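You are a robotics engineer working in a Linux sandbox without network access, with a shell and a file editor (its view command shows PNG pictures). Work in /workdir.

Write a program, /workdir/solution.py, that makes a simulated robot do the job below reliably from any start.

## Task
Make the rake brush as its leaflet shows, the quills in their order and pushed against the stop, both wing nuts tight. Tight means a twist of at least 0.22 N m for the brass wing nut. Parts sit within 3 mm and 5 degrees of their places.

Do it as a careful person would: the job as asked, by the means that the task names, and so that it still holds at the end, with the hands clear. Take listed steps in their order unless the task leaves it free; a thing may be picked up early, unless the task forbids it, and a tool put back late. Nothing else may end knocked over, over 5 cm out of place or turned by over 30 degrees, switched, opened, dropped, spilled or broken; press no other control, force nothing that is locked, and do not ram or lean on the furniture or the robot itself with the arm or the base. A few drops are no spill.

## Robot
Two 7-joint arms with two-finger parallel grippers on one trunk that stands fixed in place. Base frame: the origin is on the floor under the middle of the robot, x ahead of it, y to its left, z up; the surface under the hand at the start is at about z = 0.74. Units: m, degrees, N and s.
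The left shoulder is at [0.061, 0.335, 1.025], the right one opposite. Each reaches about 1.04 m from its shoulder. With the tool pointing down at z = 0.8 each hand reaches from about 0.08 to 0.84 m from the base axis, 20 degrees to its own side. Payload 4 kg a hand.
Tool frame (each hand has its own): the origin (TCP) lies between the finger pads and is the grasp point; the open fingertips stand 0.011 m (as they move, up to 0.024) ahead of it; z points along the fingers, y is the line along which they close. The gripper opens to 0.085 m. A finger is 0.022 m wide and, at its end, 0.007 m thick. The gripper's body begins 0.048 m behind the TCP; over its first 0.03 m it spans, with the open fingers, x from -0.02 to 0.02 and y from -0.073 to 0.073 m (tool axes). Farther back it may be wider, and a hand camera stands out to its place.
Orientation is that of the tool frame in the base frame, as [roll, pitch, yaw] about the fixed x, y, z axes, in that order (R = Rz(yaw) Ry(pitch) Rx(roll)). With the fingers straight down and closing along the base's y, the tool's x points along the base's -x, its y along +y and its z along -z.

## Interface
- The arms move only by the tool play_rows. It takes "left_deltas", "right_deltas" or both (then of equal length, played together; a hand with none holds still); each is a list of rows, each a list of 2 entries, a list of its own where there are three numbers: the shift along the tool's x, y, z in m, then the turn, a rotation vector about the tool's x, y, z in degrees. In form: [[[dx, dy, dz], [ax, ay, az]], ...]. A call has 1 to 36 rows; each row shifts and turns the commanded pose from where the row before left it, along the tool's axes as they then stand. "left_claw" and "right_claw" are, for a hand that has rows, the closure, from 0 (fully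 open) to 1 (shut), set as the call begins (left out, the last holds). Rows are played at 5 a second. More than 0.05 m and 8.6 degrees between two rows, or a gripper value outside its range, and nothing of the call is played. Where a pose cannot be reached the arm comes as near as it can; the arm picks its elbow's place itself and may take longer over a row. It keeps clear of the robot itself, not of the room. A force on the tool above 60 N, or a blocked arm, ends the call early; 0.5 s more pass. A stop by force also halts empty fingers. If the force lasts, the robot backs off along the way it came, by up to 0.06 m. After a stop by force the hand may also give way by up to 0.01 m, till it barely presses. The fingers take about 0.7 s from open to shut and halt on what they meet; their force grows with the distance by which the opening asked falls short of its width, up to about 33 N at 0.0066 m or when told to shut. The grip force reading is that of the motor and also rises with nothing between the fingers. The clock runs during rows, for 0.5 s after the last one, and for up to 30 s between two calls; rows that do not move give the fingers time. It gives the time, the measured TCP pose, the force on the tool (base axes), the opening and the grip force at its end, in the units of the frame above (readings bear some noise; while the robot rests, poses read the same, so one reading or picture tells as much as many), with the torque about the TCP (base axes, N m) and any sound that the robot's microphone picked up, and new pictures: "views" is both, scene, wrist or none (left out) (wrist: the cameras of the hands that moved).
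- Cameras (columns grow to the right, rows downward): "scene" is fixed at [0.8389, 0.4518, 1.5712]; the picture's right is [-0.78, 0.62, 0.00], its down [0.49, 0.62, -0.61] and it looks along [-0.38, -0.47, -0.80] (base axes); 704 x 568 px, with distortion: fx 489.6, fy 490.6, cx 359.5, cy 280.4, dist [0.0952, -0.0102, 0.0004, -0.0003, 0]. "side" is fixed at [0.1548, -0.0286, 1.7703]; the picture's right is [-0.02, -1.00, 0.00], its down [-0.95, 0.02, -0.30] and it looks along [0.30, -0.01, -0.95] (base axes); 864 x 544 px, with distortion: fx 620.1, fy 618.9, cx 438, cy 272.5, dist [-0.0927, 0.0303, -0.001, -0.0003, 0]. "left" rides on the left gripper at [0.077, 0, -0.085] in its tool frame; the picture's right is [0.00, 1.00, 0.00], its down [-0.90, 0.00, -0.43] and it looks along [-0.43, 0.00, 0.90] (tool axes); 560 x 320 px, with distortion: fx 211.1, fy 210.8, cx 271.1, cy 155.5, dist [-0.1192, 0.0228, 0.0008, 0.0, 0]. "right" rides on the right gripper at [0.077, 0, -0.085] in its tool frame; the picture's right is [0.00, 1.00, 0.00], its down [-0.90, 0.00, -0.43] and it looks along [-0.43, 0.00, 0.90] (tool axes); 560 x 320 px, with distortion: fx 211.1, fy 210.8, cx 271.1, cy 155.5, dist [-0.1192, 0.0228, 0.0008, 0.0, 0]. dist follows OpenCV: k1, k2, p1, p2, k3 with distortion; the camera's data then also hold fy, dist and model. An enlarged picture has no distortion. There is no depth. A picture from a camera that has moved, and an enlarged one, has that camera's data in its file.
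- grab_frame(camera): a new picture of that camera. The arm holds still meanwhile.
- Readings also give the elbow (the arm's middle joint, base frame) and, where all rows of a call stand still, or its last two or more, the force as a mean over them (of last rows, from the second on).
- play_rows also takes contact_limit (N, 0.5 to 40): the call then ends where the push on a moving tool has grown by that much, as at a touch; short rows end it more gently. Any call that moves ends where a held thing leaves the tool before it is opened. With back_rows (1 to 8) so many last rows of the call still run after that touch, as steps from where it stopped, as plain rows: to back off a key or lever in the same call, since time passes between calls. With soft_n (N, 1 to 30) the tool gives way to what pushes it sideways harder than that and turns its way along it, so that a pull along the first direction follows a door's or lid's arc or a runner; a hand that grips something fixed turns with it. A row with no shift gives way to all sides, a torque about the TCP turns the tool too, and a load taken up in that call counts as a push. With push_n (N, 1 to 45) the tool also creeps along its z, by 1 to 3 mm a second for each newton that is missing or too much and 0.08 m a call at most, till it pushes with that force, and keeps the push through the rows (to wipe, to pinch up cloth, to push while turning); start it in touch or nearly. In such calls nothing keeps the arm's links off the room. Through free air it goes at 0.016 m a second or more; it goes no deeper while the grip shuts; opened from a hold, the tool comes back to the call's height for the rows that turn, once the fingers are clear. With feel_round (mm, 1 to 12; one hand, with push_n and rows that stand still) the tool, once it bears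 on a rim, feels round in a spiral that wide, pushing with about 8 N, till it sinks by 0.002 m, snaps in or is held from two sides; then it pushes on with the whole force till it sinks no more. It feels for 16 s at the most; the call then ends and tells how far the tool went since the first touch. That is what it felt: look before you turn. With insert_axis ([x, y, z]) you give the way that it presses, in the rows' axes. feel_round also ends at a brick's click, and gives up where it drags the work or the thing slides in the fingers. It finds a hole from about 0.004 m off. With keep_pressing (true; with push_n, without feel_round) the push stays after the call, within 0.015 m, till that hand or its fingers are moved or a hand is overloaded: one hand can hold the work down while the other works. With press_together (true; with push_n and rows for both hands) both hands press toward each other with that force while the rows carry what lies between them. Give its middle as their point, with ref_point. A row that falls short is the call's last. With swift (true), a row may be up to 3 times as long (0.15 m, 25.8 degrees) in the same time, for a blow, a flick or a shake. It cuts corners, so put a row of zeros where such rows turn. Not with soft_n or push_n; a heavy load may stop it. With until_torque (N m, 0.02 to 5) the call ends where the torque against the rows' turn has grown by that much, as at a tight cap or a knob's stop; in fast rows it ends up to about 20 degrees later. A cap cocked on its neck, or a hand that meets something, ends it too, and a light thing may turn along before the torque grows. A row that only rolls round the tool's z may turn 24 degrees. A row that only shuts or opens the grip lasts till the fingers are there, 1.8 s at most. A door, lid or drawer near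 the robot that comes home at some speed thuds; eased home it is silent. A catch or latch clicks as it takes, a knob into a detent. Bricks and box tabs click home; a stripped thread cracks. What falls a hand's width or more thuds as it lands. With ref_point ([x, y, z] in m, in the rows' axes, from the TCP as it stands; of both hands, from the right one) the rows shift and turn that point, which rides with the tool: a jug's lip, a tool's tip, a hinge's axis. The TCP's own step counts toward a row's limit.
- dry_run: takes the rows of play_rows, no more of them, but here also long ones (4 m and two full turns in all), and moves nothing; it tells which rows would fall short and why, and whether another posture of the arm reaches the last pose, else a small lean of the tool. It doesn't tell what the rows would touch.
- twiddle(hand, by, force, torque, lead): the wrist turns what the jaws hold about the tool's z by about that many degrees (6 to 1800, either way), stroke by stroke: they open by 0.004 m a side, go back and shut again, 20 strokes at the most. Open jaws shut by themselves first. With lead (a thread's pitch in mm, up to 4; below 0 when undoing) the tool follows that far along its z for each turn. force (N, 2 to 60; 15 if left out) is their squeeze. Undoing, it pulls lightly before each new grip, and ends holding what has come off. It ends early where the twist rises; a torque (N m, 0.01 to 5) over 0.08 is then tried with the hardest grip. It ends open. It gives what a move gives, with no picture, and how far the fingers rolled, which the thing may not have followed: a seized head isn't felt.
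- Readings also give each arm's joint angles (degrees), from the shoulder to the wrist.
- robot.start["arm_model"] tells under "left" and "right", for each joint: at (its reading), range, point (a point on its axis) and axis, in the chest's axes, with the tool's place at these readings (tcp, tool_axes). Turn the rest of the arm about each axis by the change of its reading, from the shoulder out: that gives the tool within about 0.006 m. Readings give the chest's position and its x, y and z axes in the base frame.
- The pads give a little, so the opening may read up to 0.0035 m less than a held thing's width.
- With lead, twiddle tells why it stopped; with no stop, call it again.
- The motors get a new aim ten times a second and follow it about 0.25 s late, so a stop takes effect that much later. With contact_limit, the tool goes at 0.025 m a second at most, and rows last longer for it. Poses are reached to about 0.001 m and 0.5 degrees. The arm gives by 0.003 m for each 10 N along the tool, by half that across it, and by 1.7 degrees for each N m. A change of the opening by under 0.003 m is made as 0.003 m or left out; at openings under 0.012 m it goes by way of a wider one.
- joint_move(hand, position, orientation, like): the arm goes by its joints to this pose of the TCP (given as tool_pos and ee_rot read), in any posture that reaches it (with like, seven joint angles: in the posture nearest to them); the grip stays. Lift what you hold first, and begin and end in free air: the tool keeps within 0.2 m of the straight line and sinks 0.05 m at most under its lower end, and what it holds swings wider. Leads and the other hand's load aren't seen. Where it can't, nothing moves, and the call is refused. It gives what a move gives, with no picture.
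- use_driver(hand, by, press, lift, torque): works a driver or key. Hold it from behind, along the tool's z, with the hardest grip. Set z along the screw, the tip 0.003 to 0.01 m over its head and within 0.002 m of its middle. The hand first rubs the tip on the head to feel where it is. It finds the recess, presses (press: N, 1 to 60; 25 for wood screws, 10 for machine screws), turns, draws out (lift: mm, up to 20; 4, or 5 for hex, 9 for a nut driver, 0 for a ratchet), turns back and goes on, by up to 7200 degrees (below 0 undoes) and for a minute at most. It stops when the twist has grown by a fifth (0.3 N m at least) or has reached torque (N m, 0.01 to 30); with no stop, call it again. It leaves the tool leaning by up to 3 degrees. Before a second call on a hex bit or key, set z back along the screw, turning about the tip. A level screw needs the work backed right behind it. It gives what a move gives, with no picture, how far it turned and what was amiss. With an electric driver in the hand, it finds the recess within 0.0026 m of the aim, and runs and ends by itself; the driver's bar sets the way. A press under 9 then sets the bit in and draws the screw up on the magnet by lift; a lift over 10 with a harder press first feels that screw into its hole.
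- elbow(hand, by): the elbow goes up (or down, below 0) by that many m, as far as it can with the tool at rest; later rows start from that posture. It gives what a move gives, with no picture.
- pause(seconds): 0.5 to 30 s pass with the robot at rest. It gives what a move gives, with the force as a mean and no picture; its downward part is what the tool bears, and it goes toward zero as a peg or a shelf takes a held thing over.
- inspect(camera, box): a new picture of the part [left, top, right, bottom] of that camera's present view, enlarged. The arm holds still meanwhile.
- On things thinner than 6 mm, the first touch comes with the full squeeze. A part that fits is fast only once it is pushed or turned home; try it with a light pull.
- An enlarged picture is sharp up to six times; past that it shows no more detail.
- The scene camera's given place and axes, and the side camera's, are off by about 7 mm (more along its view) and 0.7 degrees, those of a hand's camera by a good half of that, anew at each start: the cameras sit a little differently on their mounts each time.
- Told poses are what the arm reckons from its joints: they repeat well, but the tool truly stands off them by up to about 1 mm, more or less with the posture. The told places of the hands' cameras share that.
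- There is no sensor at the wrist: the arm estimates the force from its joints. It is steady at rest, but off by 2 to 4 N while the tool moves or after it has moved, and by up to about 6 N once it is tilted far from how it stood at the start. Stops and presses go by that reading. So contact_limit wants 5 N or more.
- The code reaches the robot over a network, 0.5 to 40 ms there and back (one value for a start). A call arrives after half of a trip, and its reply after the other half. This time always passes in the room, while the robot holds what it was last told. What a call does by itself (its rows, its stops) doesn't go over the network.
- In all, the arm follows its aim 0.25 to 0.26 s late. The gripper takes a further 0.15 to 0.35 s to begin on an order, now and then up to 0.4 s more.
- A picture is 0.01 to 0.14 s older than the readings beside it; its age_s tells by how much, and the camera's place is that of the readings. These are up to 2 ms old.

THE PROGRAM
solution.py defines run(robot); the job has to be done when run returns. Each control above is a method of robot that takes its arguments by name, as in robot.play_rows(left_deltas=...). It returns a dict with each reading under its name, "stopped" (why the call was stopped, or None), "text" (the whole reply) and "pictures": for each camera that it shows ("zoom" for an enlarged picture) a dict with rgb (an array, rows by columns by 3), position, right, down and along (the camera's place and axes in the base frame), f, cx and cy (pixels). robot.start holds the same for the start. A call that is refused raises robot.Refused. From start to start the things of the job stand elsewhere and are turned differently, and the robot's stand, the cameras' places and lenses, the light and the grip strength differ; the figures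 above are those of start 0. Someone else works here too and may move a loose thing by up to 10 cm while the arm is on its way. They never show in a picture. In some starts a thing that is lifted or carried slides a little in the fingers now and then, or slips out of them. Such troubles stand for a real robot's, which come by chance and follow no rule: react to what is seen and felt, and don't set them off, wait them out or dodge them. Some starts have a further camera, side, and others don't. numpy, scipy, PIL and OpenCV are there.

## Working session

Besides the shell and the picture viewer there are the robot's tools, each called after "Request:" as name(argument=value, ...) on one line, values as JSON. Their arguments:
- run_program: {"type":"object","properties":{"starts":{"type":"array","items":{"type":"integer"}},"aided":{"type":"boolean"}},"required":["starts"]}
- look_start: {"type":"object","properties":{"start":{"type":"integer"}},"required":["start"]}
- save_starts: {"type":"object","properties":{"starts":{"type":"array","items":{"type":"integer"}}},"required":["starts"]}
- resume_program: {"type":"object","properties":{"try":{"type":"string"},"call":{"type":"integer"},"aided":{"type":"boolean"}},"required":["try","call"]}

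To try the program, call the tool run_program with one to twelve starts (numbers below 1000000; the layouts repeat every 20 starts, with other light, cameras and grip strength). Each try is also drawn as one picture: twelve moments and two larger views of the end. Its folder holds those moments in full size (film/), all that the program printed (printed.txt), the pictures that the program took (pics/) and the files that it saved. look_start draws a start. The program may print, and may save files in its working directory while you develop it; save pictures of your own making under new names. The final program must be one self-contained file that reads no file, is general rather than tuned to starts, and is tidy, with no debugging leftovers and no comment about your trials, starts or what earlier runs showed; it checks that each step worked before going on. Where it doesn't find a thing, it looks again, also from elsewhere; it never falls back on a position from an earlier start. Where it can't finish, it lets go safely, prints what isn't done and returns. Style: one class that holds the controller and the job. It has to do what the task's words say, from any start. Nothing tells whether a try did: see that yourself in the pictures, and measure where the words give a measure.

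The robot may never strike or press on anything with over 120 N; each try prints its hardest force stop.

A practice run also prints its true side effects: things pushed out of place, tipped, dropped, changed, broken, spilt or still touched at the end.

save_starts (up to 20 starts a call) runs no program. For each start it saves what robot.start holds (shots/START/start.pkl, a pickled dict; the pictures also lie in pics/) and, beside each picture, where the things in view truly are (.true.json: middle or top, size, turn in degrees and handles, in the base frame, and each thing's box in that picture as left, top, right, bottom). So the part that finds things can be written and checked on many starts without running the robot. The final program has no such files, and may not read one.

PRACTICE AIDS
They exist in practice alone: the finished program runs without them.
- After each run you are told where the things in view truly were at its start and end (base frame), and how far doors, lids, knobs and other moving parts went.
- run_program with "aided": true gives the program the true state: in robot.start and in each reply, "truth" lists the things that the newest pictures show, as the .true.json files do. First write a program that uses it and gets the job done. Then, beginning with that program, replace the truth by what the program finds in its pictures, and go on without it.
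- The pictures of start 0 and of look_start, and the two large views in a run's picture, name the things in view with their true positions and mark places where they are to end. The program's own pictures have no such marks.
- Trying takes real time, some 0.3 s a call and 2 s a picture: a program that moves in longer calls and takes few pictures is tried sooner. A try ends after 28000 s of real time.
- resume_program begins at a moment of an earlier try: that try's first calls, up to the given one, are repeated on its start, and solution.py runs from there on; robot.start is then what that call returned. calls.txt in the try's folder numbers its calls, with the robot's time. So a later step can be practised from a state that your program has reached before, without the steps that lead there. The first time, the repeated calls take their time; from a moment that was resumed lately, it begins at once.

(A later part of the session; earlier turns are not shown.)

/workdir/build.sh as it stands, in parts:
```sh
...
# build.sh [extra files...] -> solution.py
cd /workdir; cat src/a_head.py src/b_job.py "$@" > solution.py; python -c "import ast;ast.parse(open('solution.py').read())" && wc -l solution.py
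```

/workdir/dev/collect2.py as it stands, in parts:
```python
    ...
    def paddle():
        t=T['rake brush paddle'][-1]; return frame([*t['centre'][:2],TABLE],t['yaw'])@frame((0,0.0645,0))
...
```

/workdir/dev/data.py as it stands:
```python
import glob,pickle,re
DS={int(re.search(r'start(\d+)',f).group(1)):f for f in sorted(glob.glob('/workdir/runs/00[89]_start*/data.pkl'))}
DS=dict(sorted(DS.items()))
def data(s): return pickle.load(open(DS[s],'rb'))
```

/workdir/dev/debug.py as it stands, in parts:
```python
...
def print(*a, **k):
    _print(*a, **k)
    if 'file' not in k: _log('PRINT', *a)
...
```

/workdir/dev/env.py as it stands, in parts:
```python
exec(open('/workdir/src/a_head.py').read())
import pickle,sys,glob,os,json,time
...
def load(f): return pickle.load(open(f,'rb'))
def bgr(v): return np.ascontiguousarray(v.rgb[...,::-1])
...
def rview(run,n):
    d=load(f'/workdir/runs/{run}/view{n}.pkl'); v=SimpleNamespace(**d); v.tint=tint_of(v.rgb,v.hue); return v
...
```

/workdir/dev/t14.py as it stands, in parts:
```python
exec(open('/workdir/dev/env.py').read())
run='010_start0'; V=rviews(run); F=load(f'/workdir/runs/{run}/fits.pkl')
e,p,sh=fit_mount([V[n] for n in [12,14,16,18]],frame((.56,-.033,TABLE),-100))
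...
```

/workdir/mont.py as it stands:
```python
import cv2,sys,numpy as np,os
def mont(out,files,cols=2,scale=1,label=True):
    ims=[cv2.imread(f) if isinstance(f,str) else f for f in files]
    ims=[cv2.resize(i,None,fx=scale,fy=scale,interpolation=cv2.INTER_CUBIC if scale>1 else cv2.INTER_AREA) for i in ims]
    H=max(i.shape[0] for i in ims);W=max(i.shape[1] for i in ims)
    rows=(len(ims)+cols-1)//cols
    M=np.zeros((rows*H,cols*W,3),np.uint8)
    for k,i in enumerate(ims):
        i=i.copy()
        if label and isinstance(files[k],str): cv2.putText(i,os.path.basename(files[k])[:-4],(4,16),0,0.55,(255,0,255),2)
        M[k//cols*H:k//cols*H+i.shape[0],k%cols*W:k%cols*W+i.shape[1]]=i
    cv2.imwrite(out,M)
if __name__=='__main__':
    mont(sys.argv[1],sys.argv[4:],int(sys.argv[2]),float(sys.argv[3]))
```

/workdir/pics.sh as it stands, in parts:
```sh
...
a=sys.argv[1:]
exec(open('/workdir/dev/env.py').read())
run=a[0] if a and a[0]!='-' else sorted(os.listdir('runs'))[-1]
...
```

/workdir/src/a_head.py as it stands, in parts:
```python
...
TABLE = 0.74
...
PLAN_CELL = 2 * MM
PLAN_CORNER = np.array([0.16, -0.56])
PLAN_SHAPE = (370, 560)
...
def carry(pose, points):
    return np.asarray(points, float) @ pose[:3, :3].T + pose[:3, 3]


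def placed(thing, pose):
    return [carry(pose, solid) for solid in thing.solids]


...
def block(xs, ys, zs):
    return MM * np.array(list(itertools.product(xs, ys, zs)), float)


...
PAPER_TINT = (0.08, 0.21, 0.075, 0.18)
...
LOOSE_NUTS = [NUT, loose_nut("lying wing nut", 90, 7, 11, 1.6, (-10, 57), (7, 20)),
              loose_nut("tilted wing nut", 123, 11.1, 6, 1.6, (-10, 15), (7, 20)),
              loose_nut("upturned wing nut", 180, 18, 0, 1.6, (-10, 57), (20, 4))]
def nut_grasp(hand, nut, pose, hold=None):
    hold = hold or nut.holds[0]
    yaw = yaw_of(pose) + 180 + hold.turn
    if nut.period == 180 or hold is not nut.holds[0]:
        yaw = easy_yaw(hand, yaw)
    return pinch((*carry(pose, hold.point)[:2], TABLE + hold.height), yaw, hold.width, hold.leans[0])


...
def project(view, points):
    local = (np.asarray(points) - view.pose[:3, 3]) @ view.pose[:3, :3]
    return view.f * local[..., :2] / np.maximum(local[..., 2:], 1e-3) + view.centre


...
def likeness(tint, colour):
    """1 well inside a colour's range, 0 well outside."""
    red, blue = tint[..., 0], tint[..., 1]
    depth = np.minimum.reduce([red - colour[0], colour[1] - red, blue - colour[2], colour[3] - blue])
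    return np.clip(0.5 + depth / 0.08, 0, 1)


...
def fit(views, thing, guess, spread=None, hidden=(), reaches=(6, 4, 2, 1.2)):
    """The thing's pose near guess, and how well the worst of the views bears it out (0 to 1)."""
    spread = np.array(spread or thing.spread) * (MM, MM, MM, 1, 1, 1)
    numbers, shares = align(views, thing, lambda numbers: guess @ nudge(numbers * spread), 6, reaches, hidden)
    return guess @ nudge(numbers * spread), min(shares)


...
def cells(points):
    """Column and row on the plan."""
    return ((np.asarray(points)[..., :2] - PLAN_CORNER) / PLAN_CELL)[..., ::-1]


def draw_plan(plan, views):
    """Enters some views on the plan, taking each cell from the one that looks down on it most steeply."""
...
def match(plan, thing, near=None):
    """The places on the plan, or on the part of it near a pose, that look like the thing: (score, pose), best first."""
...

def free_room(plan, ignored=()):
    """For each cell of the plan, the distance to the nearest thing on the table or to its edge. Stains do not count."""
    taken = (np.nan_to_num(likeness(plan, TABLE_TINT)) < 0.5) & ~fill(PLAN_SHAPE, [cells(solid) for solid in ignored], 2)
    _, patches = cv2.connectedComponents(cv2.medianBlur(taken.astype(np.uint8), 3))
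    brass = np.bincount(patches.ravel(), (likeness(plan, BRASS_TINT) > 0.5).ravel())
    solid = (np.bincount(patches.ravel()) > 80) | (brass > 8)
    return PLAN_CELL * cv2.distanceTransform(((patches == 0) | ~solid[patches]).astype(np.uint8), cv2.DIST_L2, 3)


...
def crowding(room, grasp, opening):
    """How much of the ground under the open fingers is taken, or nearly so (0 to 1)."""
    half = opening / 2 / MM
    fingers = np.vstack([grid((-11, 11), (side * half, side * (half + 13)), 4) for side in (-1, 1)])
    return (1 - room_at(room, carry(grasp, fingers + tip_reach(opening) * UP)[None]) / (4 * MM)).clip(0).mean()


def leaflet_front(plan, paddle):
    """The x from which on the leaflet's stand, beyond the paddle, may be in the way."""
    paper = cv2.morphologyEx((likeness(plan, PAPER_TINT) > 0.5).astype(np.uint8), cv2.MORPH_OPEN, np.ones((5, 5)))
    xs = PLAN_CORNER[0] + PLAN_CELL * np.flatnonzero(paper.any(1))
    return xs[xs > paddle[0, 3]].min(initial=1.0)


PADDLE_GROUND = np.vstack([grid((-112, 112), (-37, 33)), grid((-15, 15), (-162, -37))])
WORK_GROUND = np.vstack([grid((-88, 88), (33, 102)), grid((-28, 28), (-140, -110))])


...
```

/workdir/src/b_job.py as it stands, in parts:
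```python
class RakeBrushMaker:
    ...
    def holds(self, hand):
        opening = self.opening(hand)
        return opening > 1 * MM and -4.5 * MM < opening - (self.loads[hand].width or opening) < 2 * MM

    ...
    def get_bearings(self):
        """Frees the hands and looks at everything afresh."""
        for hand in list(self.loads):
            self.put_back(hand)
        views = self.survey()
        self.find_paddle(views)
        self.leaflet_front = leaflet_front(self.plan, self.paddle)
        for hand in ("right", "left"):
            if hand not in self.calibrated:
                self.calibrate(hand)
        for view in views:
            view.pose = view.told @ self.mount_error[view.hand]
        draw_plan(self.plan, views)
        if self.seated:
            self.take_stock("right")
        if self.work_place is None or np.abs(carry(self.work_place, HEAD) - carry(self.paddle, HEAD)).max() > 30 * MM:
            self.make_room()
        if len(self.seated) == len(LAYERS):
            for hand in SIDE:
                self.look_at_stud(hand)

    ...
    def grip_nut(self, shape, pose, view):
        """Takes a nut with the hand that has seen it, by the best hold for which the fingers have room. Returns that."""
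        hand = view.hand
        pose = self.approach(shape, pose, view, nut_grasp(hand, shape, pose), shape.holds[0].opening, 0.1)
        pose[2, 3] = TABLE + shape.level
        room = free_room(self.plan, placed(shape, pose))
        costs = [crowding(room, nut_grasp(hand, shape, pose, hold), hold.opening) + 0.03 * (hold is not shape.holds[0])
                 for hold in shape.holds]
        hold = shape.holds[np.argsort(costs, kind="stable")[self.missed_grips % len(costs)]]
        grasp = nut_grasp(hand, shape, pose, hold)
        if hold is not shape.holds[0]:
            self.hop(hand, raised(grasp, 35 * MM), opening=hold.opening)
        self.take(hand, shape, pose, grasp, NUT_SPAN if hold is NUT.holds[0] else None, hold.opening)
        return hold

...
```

```bash
cd /workdir && python - <<'P'
h=open('src/a_head.py').read()
i=h.index("def leaflet_front"); j=h.index("PADDLE_GROUND =")
h=h[:i]+'''def leaflet_front(plan, paddle):
    """The x from which on the leaflet's stand may be in the way. It is the large pale patch beyond the paddle."""
    paper = (likeness(plan, PAPER_TINT) > 0.5).astype(np.uint8)
    paper[:int(cells(paddle[:3, 3])[1])] = 0
    patches = cv2.connectedComponentsWithStats(cv2.morphologyEx(paper, cv2.MORPH_OPEN, np.ones((3, 3))))[2][1:]
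    large = patches[patches[:, cv2.CC_STAT_AREA] > 500]
    return PLAN_CORNER[0] + PLAN_CELL * large[:, cv2.CC_STAT_TOP].min(initial=PLAN_SHAPE[0])


'''+h[j:]
open('src/a_head.py','w').write(h)
exec(open('/workdir/dev/env.py').read())
out=[]
for d in sorted(glob.glob('runs/02[47]_*')):
    st=sorted(glob.glob(d+'/state*.pkl'),key=lambda f:int(re.search(r'state(\d+)',f).group(1)))
    out.append((d[5:],['%.3f'%leaflet_front(s['plan'],s['paddle']) for s in (load(st[1]),load(st[-1]))]))
print(out)
# nut finding offline: which shape wins, and which hold
import collections
tally=collections.Counter()
for d in sorted(glob.glob('runs/02[47]_*')):
    run=d[5:]; F=load(d+'/fits.pkl')
    st={int(re.search(r'state(\d+)',f).group(1)):f for f in glob.glob(d+'/state*.pkl')}
    seen=set()
    for ns,name,guess,a,k,pose,share in F:
        if len(ns)==2 and 'nut' in name and ns[0] not in seen:
            seen.add(ns[0])
            v=rview(run,ns[0]); plan=load(st[max(n for n in st if n<=ns[0])])['plan'].copy(); draw_plan(plan,[v])
            fits=[(s,*fit([v],s,p)) for s in LOOSE_NUTS for _,p in match(plan,s,guess)[:2]]
            if not fits: print(run,ns,'none'); continue
            s,p,sh=max(fits,key=lambda t:t[2]); up=max([t[2] for t in fits if t[0] is LOOSE_NUTS[3]],default=0)
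            if s.name==name and share>0.5: p=pose.copy()
            p[2,3]=TABLE+s.level
            room=free_room(plan,placed(s,p))
            c=[crowding(room,nut_grasp(v.hand,s,p,h_),h_.opening) for h_ in s.holds]
            tally[s.name]+=1
            if s.name!=name or c[0]>0 or up>sh-0.15: print(run,ns,name,'%.2f'%share,'->',s.name,'%.2f'%sh,'upturned %.2f'%up,np.round(c,2))
print(tally)
P
```

```text
[('024_start21', ['0.634', '0.746']), ('024_start23', ['0.642', '0.642']), ('024_start26', ['0.748', '0.746']), ('024_start29', ['0.900', '0.836']), ('024_start30', ['0.796', '0.796']), ('024_start31', ['0.718', '0.718']), ('024_start35', ['0.652', '0.646']), ('024_start39', ['0.670', '0.668']), ('024_start4', ['0.668', '0.668']), ('024_start5', ['0.704', '0.736']), ('024_start7', ['0.714', '0.714']), ('024_start8', ['0.646', '0.646']), ('027_start1', ['0.634', '0.634']), ('027_start12', ['0.674', '0.672']), ('027_start13', ['0.650', '0.650']), ('027_start14', ['0.742', '0.742']), ('027_start16', ['0.728', '0.728']), ('027_start17', ['0.712', '0.714']), ('027_start18', ['0.604', '0.604']), ('027_start24', ['0.666', '0.666']), ('027_start28', ['0.646', '0.620']), ('027_start3', ['0.658', '0.642']), ('027_start4', ['0.668', '0.668']), ('027_start8', ['0.646', '0.646'])]
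024_start21 [88, 90] coconut quill 0.90 -> tilted wing nut 0.45 upturned 0.42 [0.5  0.68 1.   0.5  0.5 ]
024_start21 [244, 246] lying wing nut 0.95 -> lying wing nut 0.99 upturned 0.24 [0.33 0.44 0.22 0.45 0.2 ]
024_start23 [74, 76] coconut quill 0.92 -> wing nut 0.64 upturned 0.45 [0.5  0.12 1.   0.5  0.5 ]
024_start23 [246, 248] lying wing nut 0.95 -> lying wing nut 0.96 upturned 0.21 [0.05 0.04 0.   0.   0.14]
024_start26 [107, 109] coconut quill 0.87 -> upturned wing nut 0.44 upturned 0.44 [0.5  0.99 0.09 0.5  0.5 ]
024_start26 [229, 231] lying wing nut 0.96 -> lying wing nut 1.00 upturned 0.21 [0.   0.   0.   0.02 0.  ]
024_start29 [87, 89] coconut quill 0.90 -> wing nut 0.55 upturned 0.50 [0.5  0.99 0.16 0.5  0.5 ]
024_start30 [88, 90] coconut quill 0.91 -> wing nut 0.56 upturned 0.43 [0.5  0.15 0.99 0.5  0.5 ]
024_start31 [88, 90] coconut quill 0.86 -> wing nut 0.52 upturned 0.47 [0.5  0.13 0.99 0.5  0.5 ]
024_start35 [88, 90] coconut quill 0.89 -> upturned wing nut 0.39 upturned 0.39 [0.5  0.99 0.03 0.5  0.5 ]
024_start35 [223, 225] lying wing nut 0.99 -> lying wing nut 1.00 upturned 0.24 [0.11 0.   0.02 0.04 0.22]
024_start35 [257, 259] lying wing nut 0.98 -> lying wing nut 0.99 upturned 0.18 [0.   0.   0.   0.   0.04]
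024_start39 [74, 76] coconut quill 0.91 -> wing nut 0.52 upturned 0.48 [0.5  0.13 1.   0.5  0.5 ]
024_start4 [158, 160] tilted wing nut 0.98 -> tilted wing nut 1.00 upturned 0.25 [0.34 0.   0.   0.33 0.4 ]
024_start4 [191, 193] wing nut 0.87 -> lying wing nut 1.00 upturned 0.62 [0.44 0.19 0.06 0.45 0.47]
024_start4 [203, 205] lying wing nut 0.91 -> lying wing nut 0.96 upturned 0.18 [0.41 0.   0.02 0.41 0.45]
024_start4 [210, 212] lying wing nut 0.98 -> lying wing nut 1.00 upturned 0.18 [0.4  0.   0.02 0.41 0.43]
024_start4 [217, 219] lying wing nut 0.93 -> lying wing nut 1.00 upturned 0.19 [0.26 0.   0.   0.27 0.31]
024_start4 [224, 226] lying wing nut 0.99 -> lying wing nut 1.00 upturned 0.19 [0.4  0.   0.01 0.4  0.43]
024_start4 [231, 233] lying wing nut 0.97 -> lying wing nut 1.00 upturned 0.19 [0.38 0.   0.01 0.39 0.42]
024_start4 [250, 252] lying wing nut 0.97 -> lying wing nut 0.98 upturned 0.19 [0.2  0.   0.01 0.11 0.3 ]
024_start4 [257, 259] lying wing nut 0.90 -> lying wing nut 0.98 upturned 0.16 [0.14 0.   0.   0.07 0.23]
024_start4 [264, 266] lying wing nut 0.96 -> lying wing nut 0.98 upturned 0.19 [0.12 0.   0.   0.05 0.21]
024_start4 [271, 273] lying wing nut 0.84 -> lying wing nut 0.99 upturned 0.15 [0.11 0.   0.   0.05 0.2 ]
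024_start4 [278, 280] lying wing nut 0.98 -> lying wing nut 0.99 upturned 0.16 [0.22 0.   0.02 0.12 0.33]
024_start4 [295, 297] lying wing nut 0.96 -> lying wing nut 1.00 upturned 0.24 [0.19 0.   0.01 0.1  0.3 ]
024_start4 [302, 304] lying wing nut 0.98 -> lying wing nut 1.00 upturned 0.23 [0.11 0.   0.   0.04 0.2 ]
024_start4 [309, 311] lying wing nut 0.98 -> lying wing nut 0.98 upturned 0.20 [0.1  0.   0.   0.04 0.19]
024_start4 [316, 318] lying wing nut 0.97 -> lying wing nut 1.00 upturned 0.20 [0.22 0.   0.02 0.12 0.32]
024_start4 [323, 325] lying wing nut 0.97 -> lying wing nut 1.00 upturned 0.16 [0.16 0.   0.01 0.07 0.26]
024_start4 [340, 342] lying wing nut 0.75 -> lying wing nut 0.93 upturned 0.19 [0.22 0.   0.02 0.12 0.32]
024_start4 [347, 349] lying wing nut 0.93 -> lying wing nut 0.92 upturned 0.22 [0.21 0.   0.02 0.12 0.32]
024_start4 [354, 356] lying wing nut 0.97 -> lying wing nut 0.98 upturned 0.20 [0.35 0.   0.09 0.24 0.43]
024_start4 [361, 363] lying wing nut 0.99 -> lying wing nut 0.97 upturned 0.22 [0.36 0.   0.1  0.25 0.43]
024_start4 [368, 370] lying wing nut 0.92 -> lying wing nut 0.99 upturned 0.22 [0.38 0.   0.12 0.27 0.45]
024_start5 [88, 90] coconut quill 0.90 -> upturned wing nut 0.48 upturned 0.48 [0.5  0.99 0.06 0.5  0.5 ]
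024_start5 [113, 115] none
024_start5 [254, 256] lying wing nut 0.99 -> lying wing nut 0.98 upturned 0.21 [0.   0.   0.   0.   0.01]
024_start5 [372, 374] lying wing nut 0.97 -> lying wing nut 0.97 upturned 0.18 [0.3  0.46 0.29 0.43 0.16]
024_start7 [88, 90] coconut quill 0.89 -> upturned wing nut 0.55 upturned 0.55 [0.5  0.99 0.04 0.5  0.5 ]
024_start7 [176, 178] lying wing nut 0.99 -> lying wing nut 1.00 upturned 0.21 [0.13 0.01 0.15 0.27 0.03]
027_start1 [88, 90] coconut quill 0.92 -> upturned wing nut 0.45 upturned 0.45 [0.5  0.99 0.06 0.5  0.5 ]
027_start1 [211, 213] lying wing nut 0.94 -> lying wing nut 0.95 upturned 0.19 [0.23 0.37 0.12 0.38 0.1 ]
027_start12 [74, 76] coconut quill 0.88 -> tilted wing nut 0.48 upturned 0.35 [0.5  0.62 1.   0.5  0.5 ]
027_start13 [74, 76] coconut quill 0.92 -> upturned wing nut 0.50 upturned 0.50 [0.5  0.99 0.19 0.5  0.5 ]
027_start14 [74, 76] coconut quill 0.93 -> upturned wing nut 0.50 upturned 0.50 [0.5  0.11 0.99 0.5  0.5 ]
027_start16 [74, 76] coconut quill 0.92 -> upturned wing nut 0.41 upturned 0.41 [0.5  0.99 0.23 0.5  0.5 ]
027_start17 [88, 90] coconut quill 0.90 -> wing nut 0.38 upturned 0.23 [0.5  0.99 0.16 0.5  0.5 ]
027_start18 [122, 124] coconut quill 0.89 -> wing nut 0.58 upturned 0.38 [0.5  0.11 0.99 0.5  0.5 ]
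027_start24 [74, 76] coconut quill 0.89 -> tilted wing nut 0.48 upturned 0.47 [0.49 0.52 1.   0.49 0.49]
027_start24 [221, 223] wing nut 0.94 -> wing nut 0.94 upturned 0.61 [0.15 0.   0.47 0.02 0.29]
027_start24 [249, 251] wing nut 0.85 -> wing nut 0.91 upturned 0.39 [0.16 0.   0.47 0.02 0.29]
027_start24 [275, 277] wing nut 0.90 -> wing nut 0.90 upturned 0.65 [0.13 0.   0.43 0.   0.26]
027_start24 [299, 301] wing nut 0.89 -> wing nut 0.92 upturned 0.68 [0.13 0.   0.44 0.   0.26]
027_start24 [325, 327] wing nut 0.94 -> wing nut 0.94 upturned 0.64 [0.15 0.   0.47 0.02 0.28]
027_start24 [353, 355] wing nut 0.90 -> wing nut 0.95 upturned 0.68 [0.14 0.   0.47 0.01 0.28]
027_start24 [379, 381] wing nut 0.90 -> wing nut 0.94 upturned 0.60 [0.14 0.   0.43 0.01 0.27]
027_start28 [87, 89] coconut quill 0.91 -> wing nut 0.47 upturned 0.42 [0.5  0.1  0.99 0.5  0.5 ]
027_start3 [74, 76] coconut quill 0.88 -> upturned wing nut 0.37 upturned 0.37 [0.5  0.14 0.99 0.5  0.5 ]
027_start3 [211, 213] lying wing nut 0.91 -> lying wing nut 1.00 upturned 0.20 [0.01 0.   0.   0.   0.06]
027_start4 [104, 106] wing nut 0.76 -> wing nut 0.80 upturned 0.66 [0. 0. 0. 0. 0.]
027_start4 [139, 141] wing nut 0.18 -> upturned wing nut 0.97 upturned 0.97 [0.44 0.55 0.07 0.49 0.31]
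027_start4 [161, 163] wing nut 0.15 -> upturned wing nut 0.81 upturned 0.81 [0.46 0.56 0.12 0.49 0.34]
027_start4 [180, 182] wing nut 0.20 -> upturned wing nut 0.89 upturned 0.89 [0.47 0.57 0.15 0.5  0.35]
027_start8 [150, 152] lying wing nut 0.98 -> lying wing nut 0.97 upturned 0.27 [0.   0.   0.   0.   0.01]
027_start8 [190, 192] lying wing nut 0.61 -> lying wing nut 0.94 upturned 0.20 [0.04 0.   0.   0.01 0.09]
027_start8 [294, 296] lying wing nut 0.99 -> lying wing nut 1.00 upturned 0.24 [0.23 0.03 0.   0.13 0.35]
027_start8 [384, 386] wing nut 0.77 -> wing nut 0.89 upturned 0.32 [0.22 0.5  0.04 0.36 0.08]
Counter({'lying wing nut': 113, 'wing nut': 85, 'upturned wing nut': 12, 'tilted wing nut': 5})
```

```bash
cd /workdir && python - <<'P'
def sub(s,a,b,n=1):
    assert s.count(a)==n,(s.count(a),a)
    return s.replace(a,b)
h=open('src/a_head.py').read()
h=sub(h,'''def free_room(plan, ignored=()):
    """For each cell of the plan, the distance to the nearest thing on the table or to its edge. Stains do not count."""''','''def free_room(plan, ignored=(), to_edge=True):
    """For each cell of the plan, the distance to the nearest thing on the table or to its edge. Stains do not count."""''')
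h=sub(h,'''(brass > 8)
''','''(brass > 8)
    solid[patches[0, 0]] = to_edge
''')
open('src/a_head.py','w').write(h)
s=open('src/b_job.py').read()
s=sub(s,"room = free_room(self.plan, placed(shape, pose))","room = free_room(self.plan, placed(shape, pose), to_edge=False)")
s=sub(s,"0.03 * (hold is not","0.06 * (hold is not")
s=sub(s,"self.leaflet_front = leaflet_front(self.plan, self.paddle)","self.leaflet_front = min(self.leaflet_front, leaflet_front(self.plan, self.paddle))")
open('src/b_job.py','w').write(s)
exec(open('/workdir/dev/env.py').read())
ims=[]
for run,ns in [('024_start21',244),('024_start35',223),('024_start4',210),('024_start4',278),('024_start5',372),('024_start7',176),('027_start1',211),('027_start8',294),('027_start8',384),('027_start24',221),('027_start4',139),('024_start23',246)]:
    d='runs/'+run; F=load(d+'/fits.pkl')
    st={int(re.search(r'state(\d+)',f).group(1)):f for f in glob.glob(d+'/state*.pkl')}
    _,name,guess,a,k,pose,share=[f for f in F if f[0]==[ns,ns+2]][0]
    v=rview(run,ns); plan=load(st[max(n for n in st if n<=ns)])['plan'].copy(); draw_plan(plan,[v])
    s,p,sh=max([(s,*fit([v],s,p)) for s in LOOSE_NUTS for _,p in match(plan,s,guess)[:2]],key=lambda t:t[2]); p[2,3]=TABLE+s.level
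    room=free_room(plan,placed(s,p),False)
    c=np.array([crowding(room,nut_grasp(v.hand,s,p,h_),h_.opening) for h_ in s.holds]); print(run,ns,s.name,c.round(2))
    h_=s.holds[np.argmin(c+0.06*(np.arange(5)>0))]; g=nut_grasp(v.hand,s,p,h_); im=bgr(v)
    for side in (-1,1):
        q=project(v,carry(g,block((-11,11),(side*h_.opening*500,side*(h_.opening*500+13)),(22,))))
        cv2.polylines(im,[cv2.convexHull(q.astype(np.int32))],True,(255,0,255),2)
    cv2.imwrite(f'v/{run[2:]}_{ns}.png',im); ims.append(f'v/{run[2:]}_{ns}.png')
os.system('python mont.py v/m.png 3 0.62 '+' '.join(ims))
P
```

```text
024_start21 244 lying wing nut [0. 0. 0. 0. 0.]
024_start35 223 lying wing nut [0. 0. 0. 0. 0.]
024_start4 210 lying wing nut [0.37 0.   0.02 0.38 0.41]
024_start4 278 lying wing nut [0.21 0.   0.02 0.11 0.31]
024_start5 372 lying wing nut [0. 0. 0. 0. 0.]
024_start7 176 lying wing nut [0. 0. 0. 0. 0.]
027_start1 211 lying wing nut [0.   0.   0.   0.01 0.  ]
027_start8 294 lying wing nut [0.25 0.04 0.   0.15 0.36]
027_start8 384 wing nut [0.22 0.49 0.06 0.36 0.09]
027_start24 221 wing nut [0.16 0.01 0.47 0.02 0.29]
027_start4 139 upturned wing nut [0.44 0.55 0.07 0.49 0.31]
024_start23 246 lying wing nut [0. 0. 0. 0. 0.]
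```

View /workdir/v/m.png

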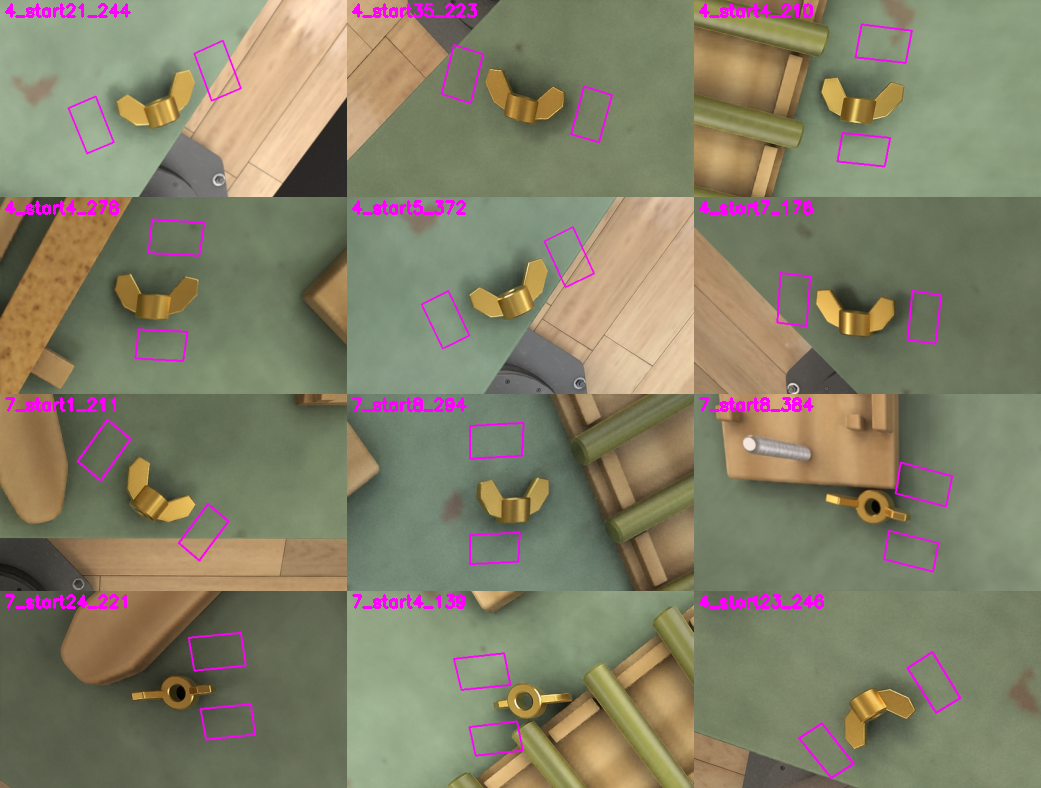

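```bash
cd /workdir && ls && cat build.sh && wc -l src/*.py dev/*.py
```

```text
build.sh
cal_ds.pkl
dev
fit0.py
flt.sh
jt.py
last.sh
lib0.py
mont.py
ortho0.py
pics
pics.sh
runs
sb.sh
shots
solution.py
src
src_027
start0
truth_tab.py
truth_tab2.py
v
z0.npy
#!/bin/bash
# build.sh [extra files...] -> solution.py
cd /workdir; cat src/a_head.py src/b_job.py "$@" > solution.py; python -c "import ast;ast.parse(open('solution.py').read())" && wc -l solution.py
   531 src/a_head.py
   632 src/b_job.py
   460 dev/b_job_old.py
    55 dev/ba.py
    37 dev/collect.py
    70 dev/collect2.py
   167 dev/core.py
     4 dev/data.py
    88 dev/debug.py
    26 dev/env.py
    21 dev/m1.py
    22 dev/m2.py
    58 dev/m3.py
    25 dev/r1.py
     6 dev/rlib.py
  1234 dev/sol_024.py
     9 dev/t1.py
     8 dev/t10.py
     6 dev/t11.py
    13 dev/t12.py
    15 dev/t13.py
    13 dev/t14.py
    20 dev/t15.py
     7 dev/t16.py
    15 dev/t2.py
    40 dev/t3.py
    14 dev/t4.py
    19 dev/t5.py
    32 dev/t6.py
    23 dev/t7.py
     9 dev/t8.py
    17 dev/t9.py
    23 dev/tools.py
   134 dev/vis.py
    26 dev/x1.py
  3879 total
```

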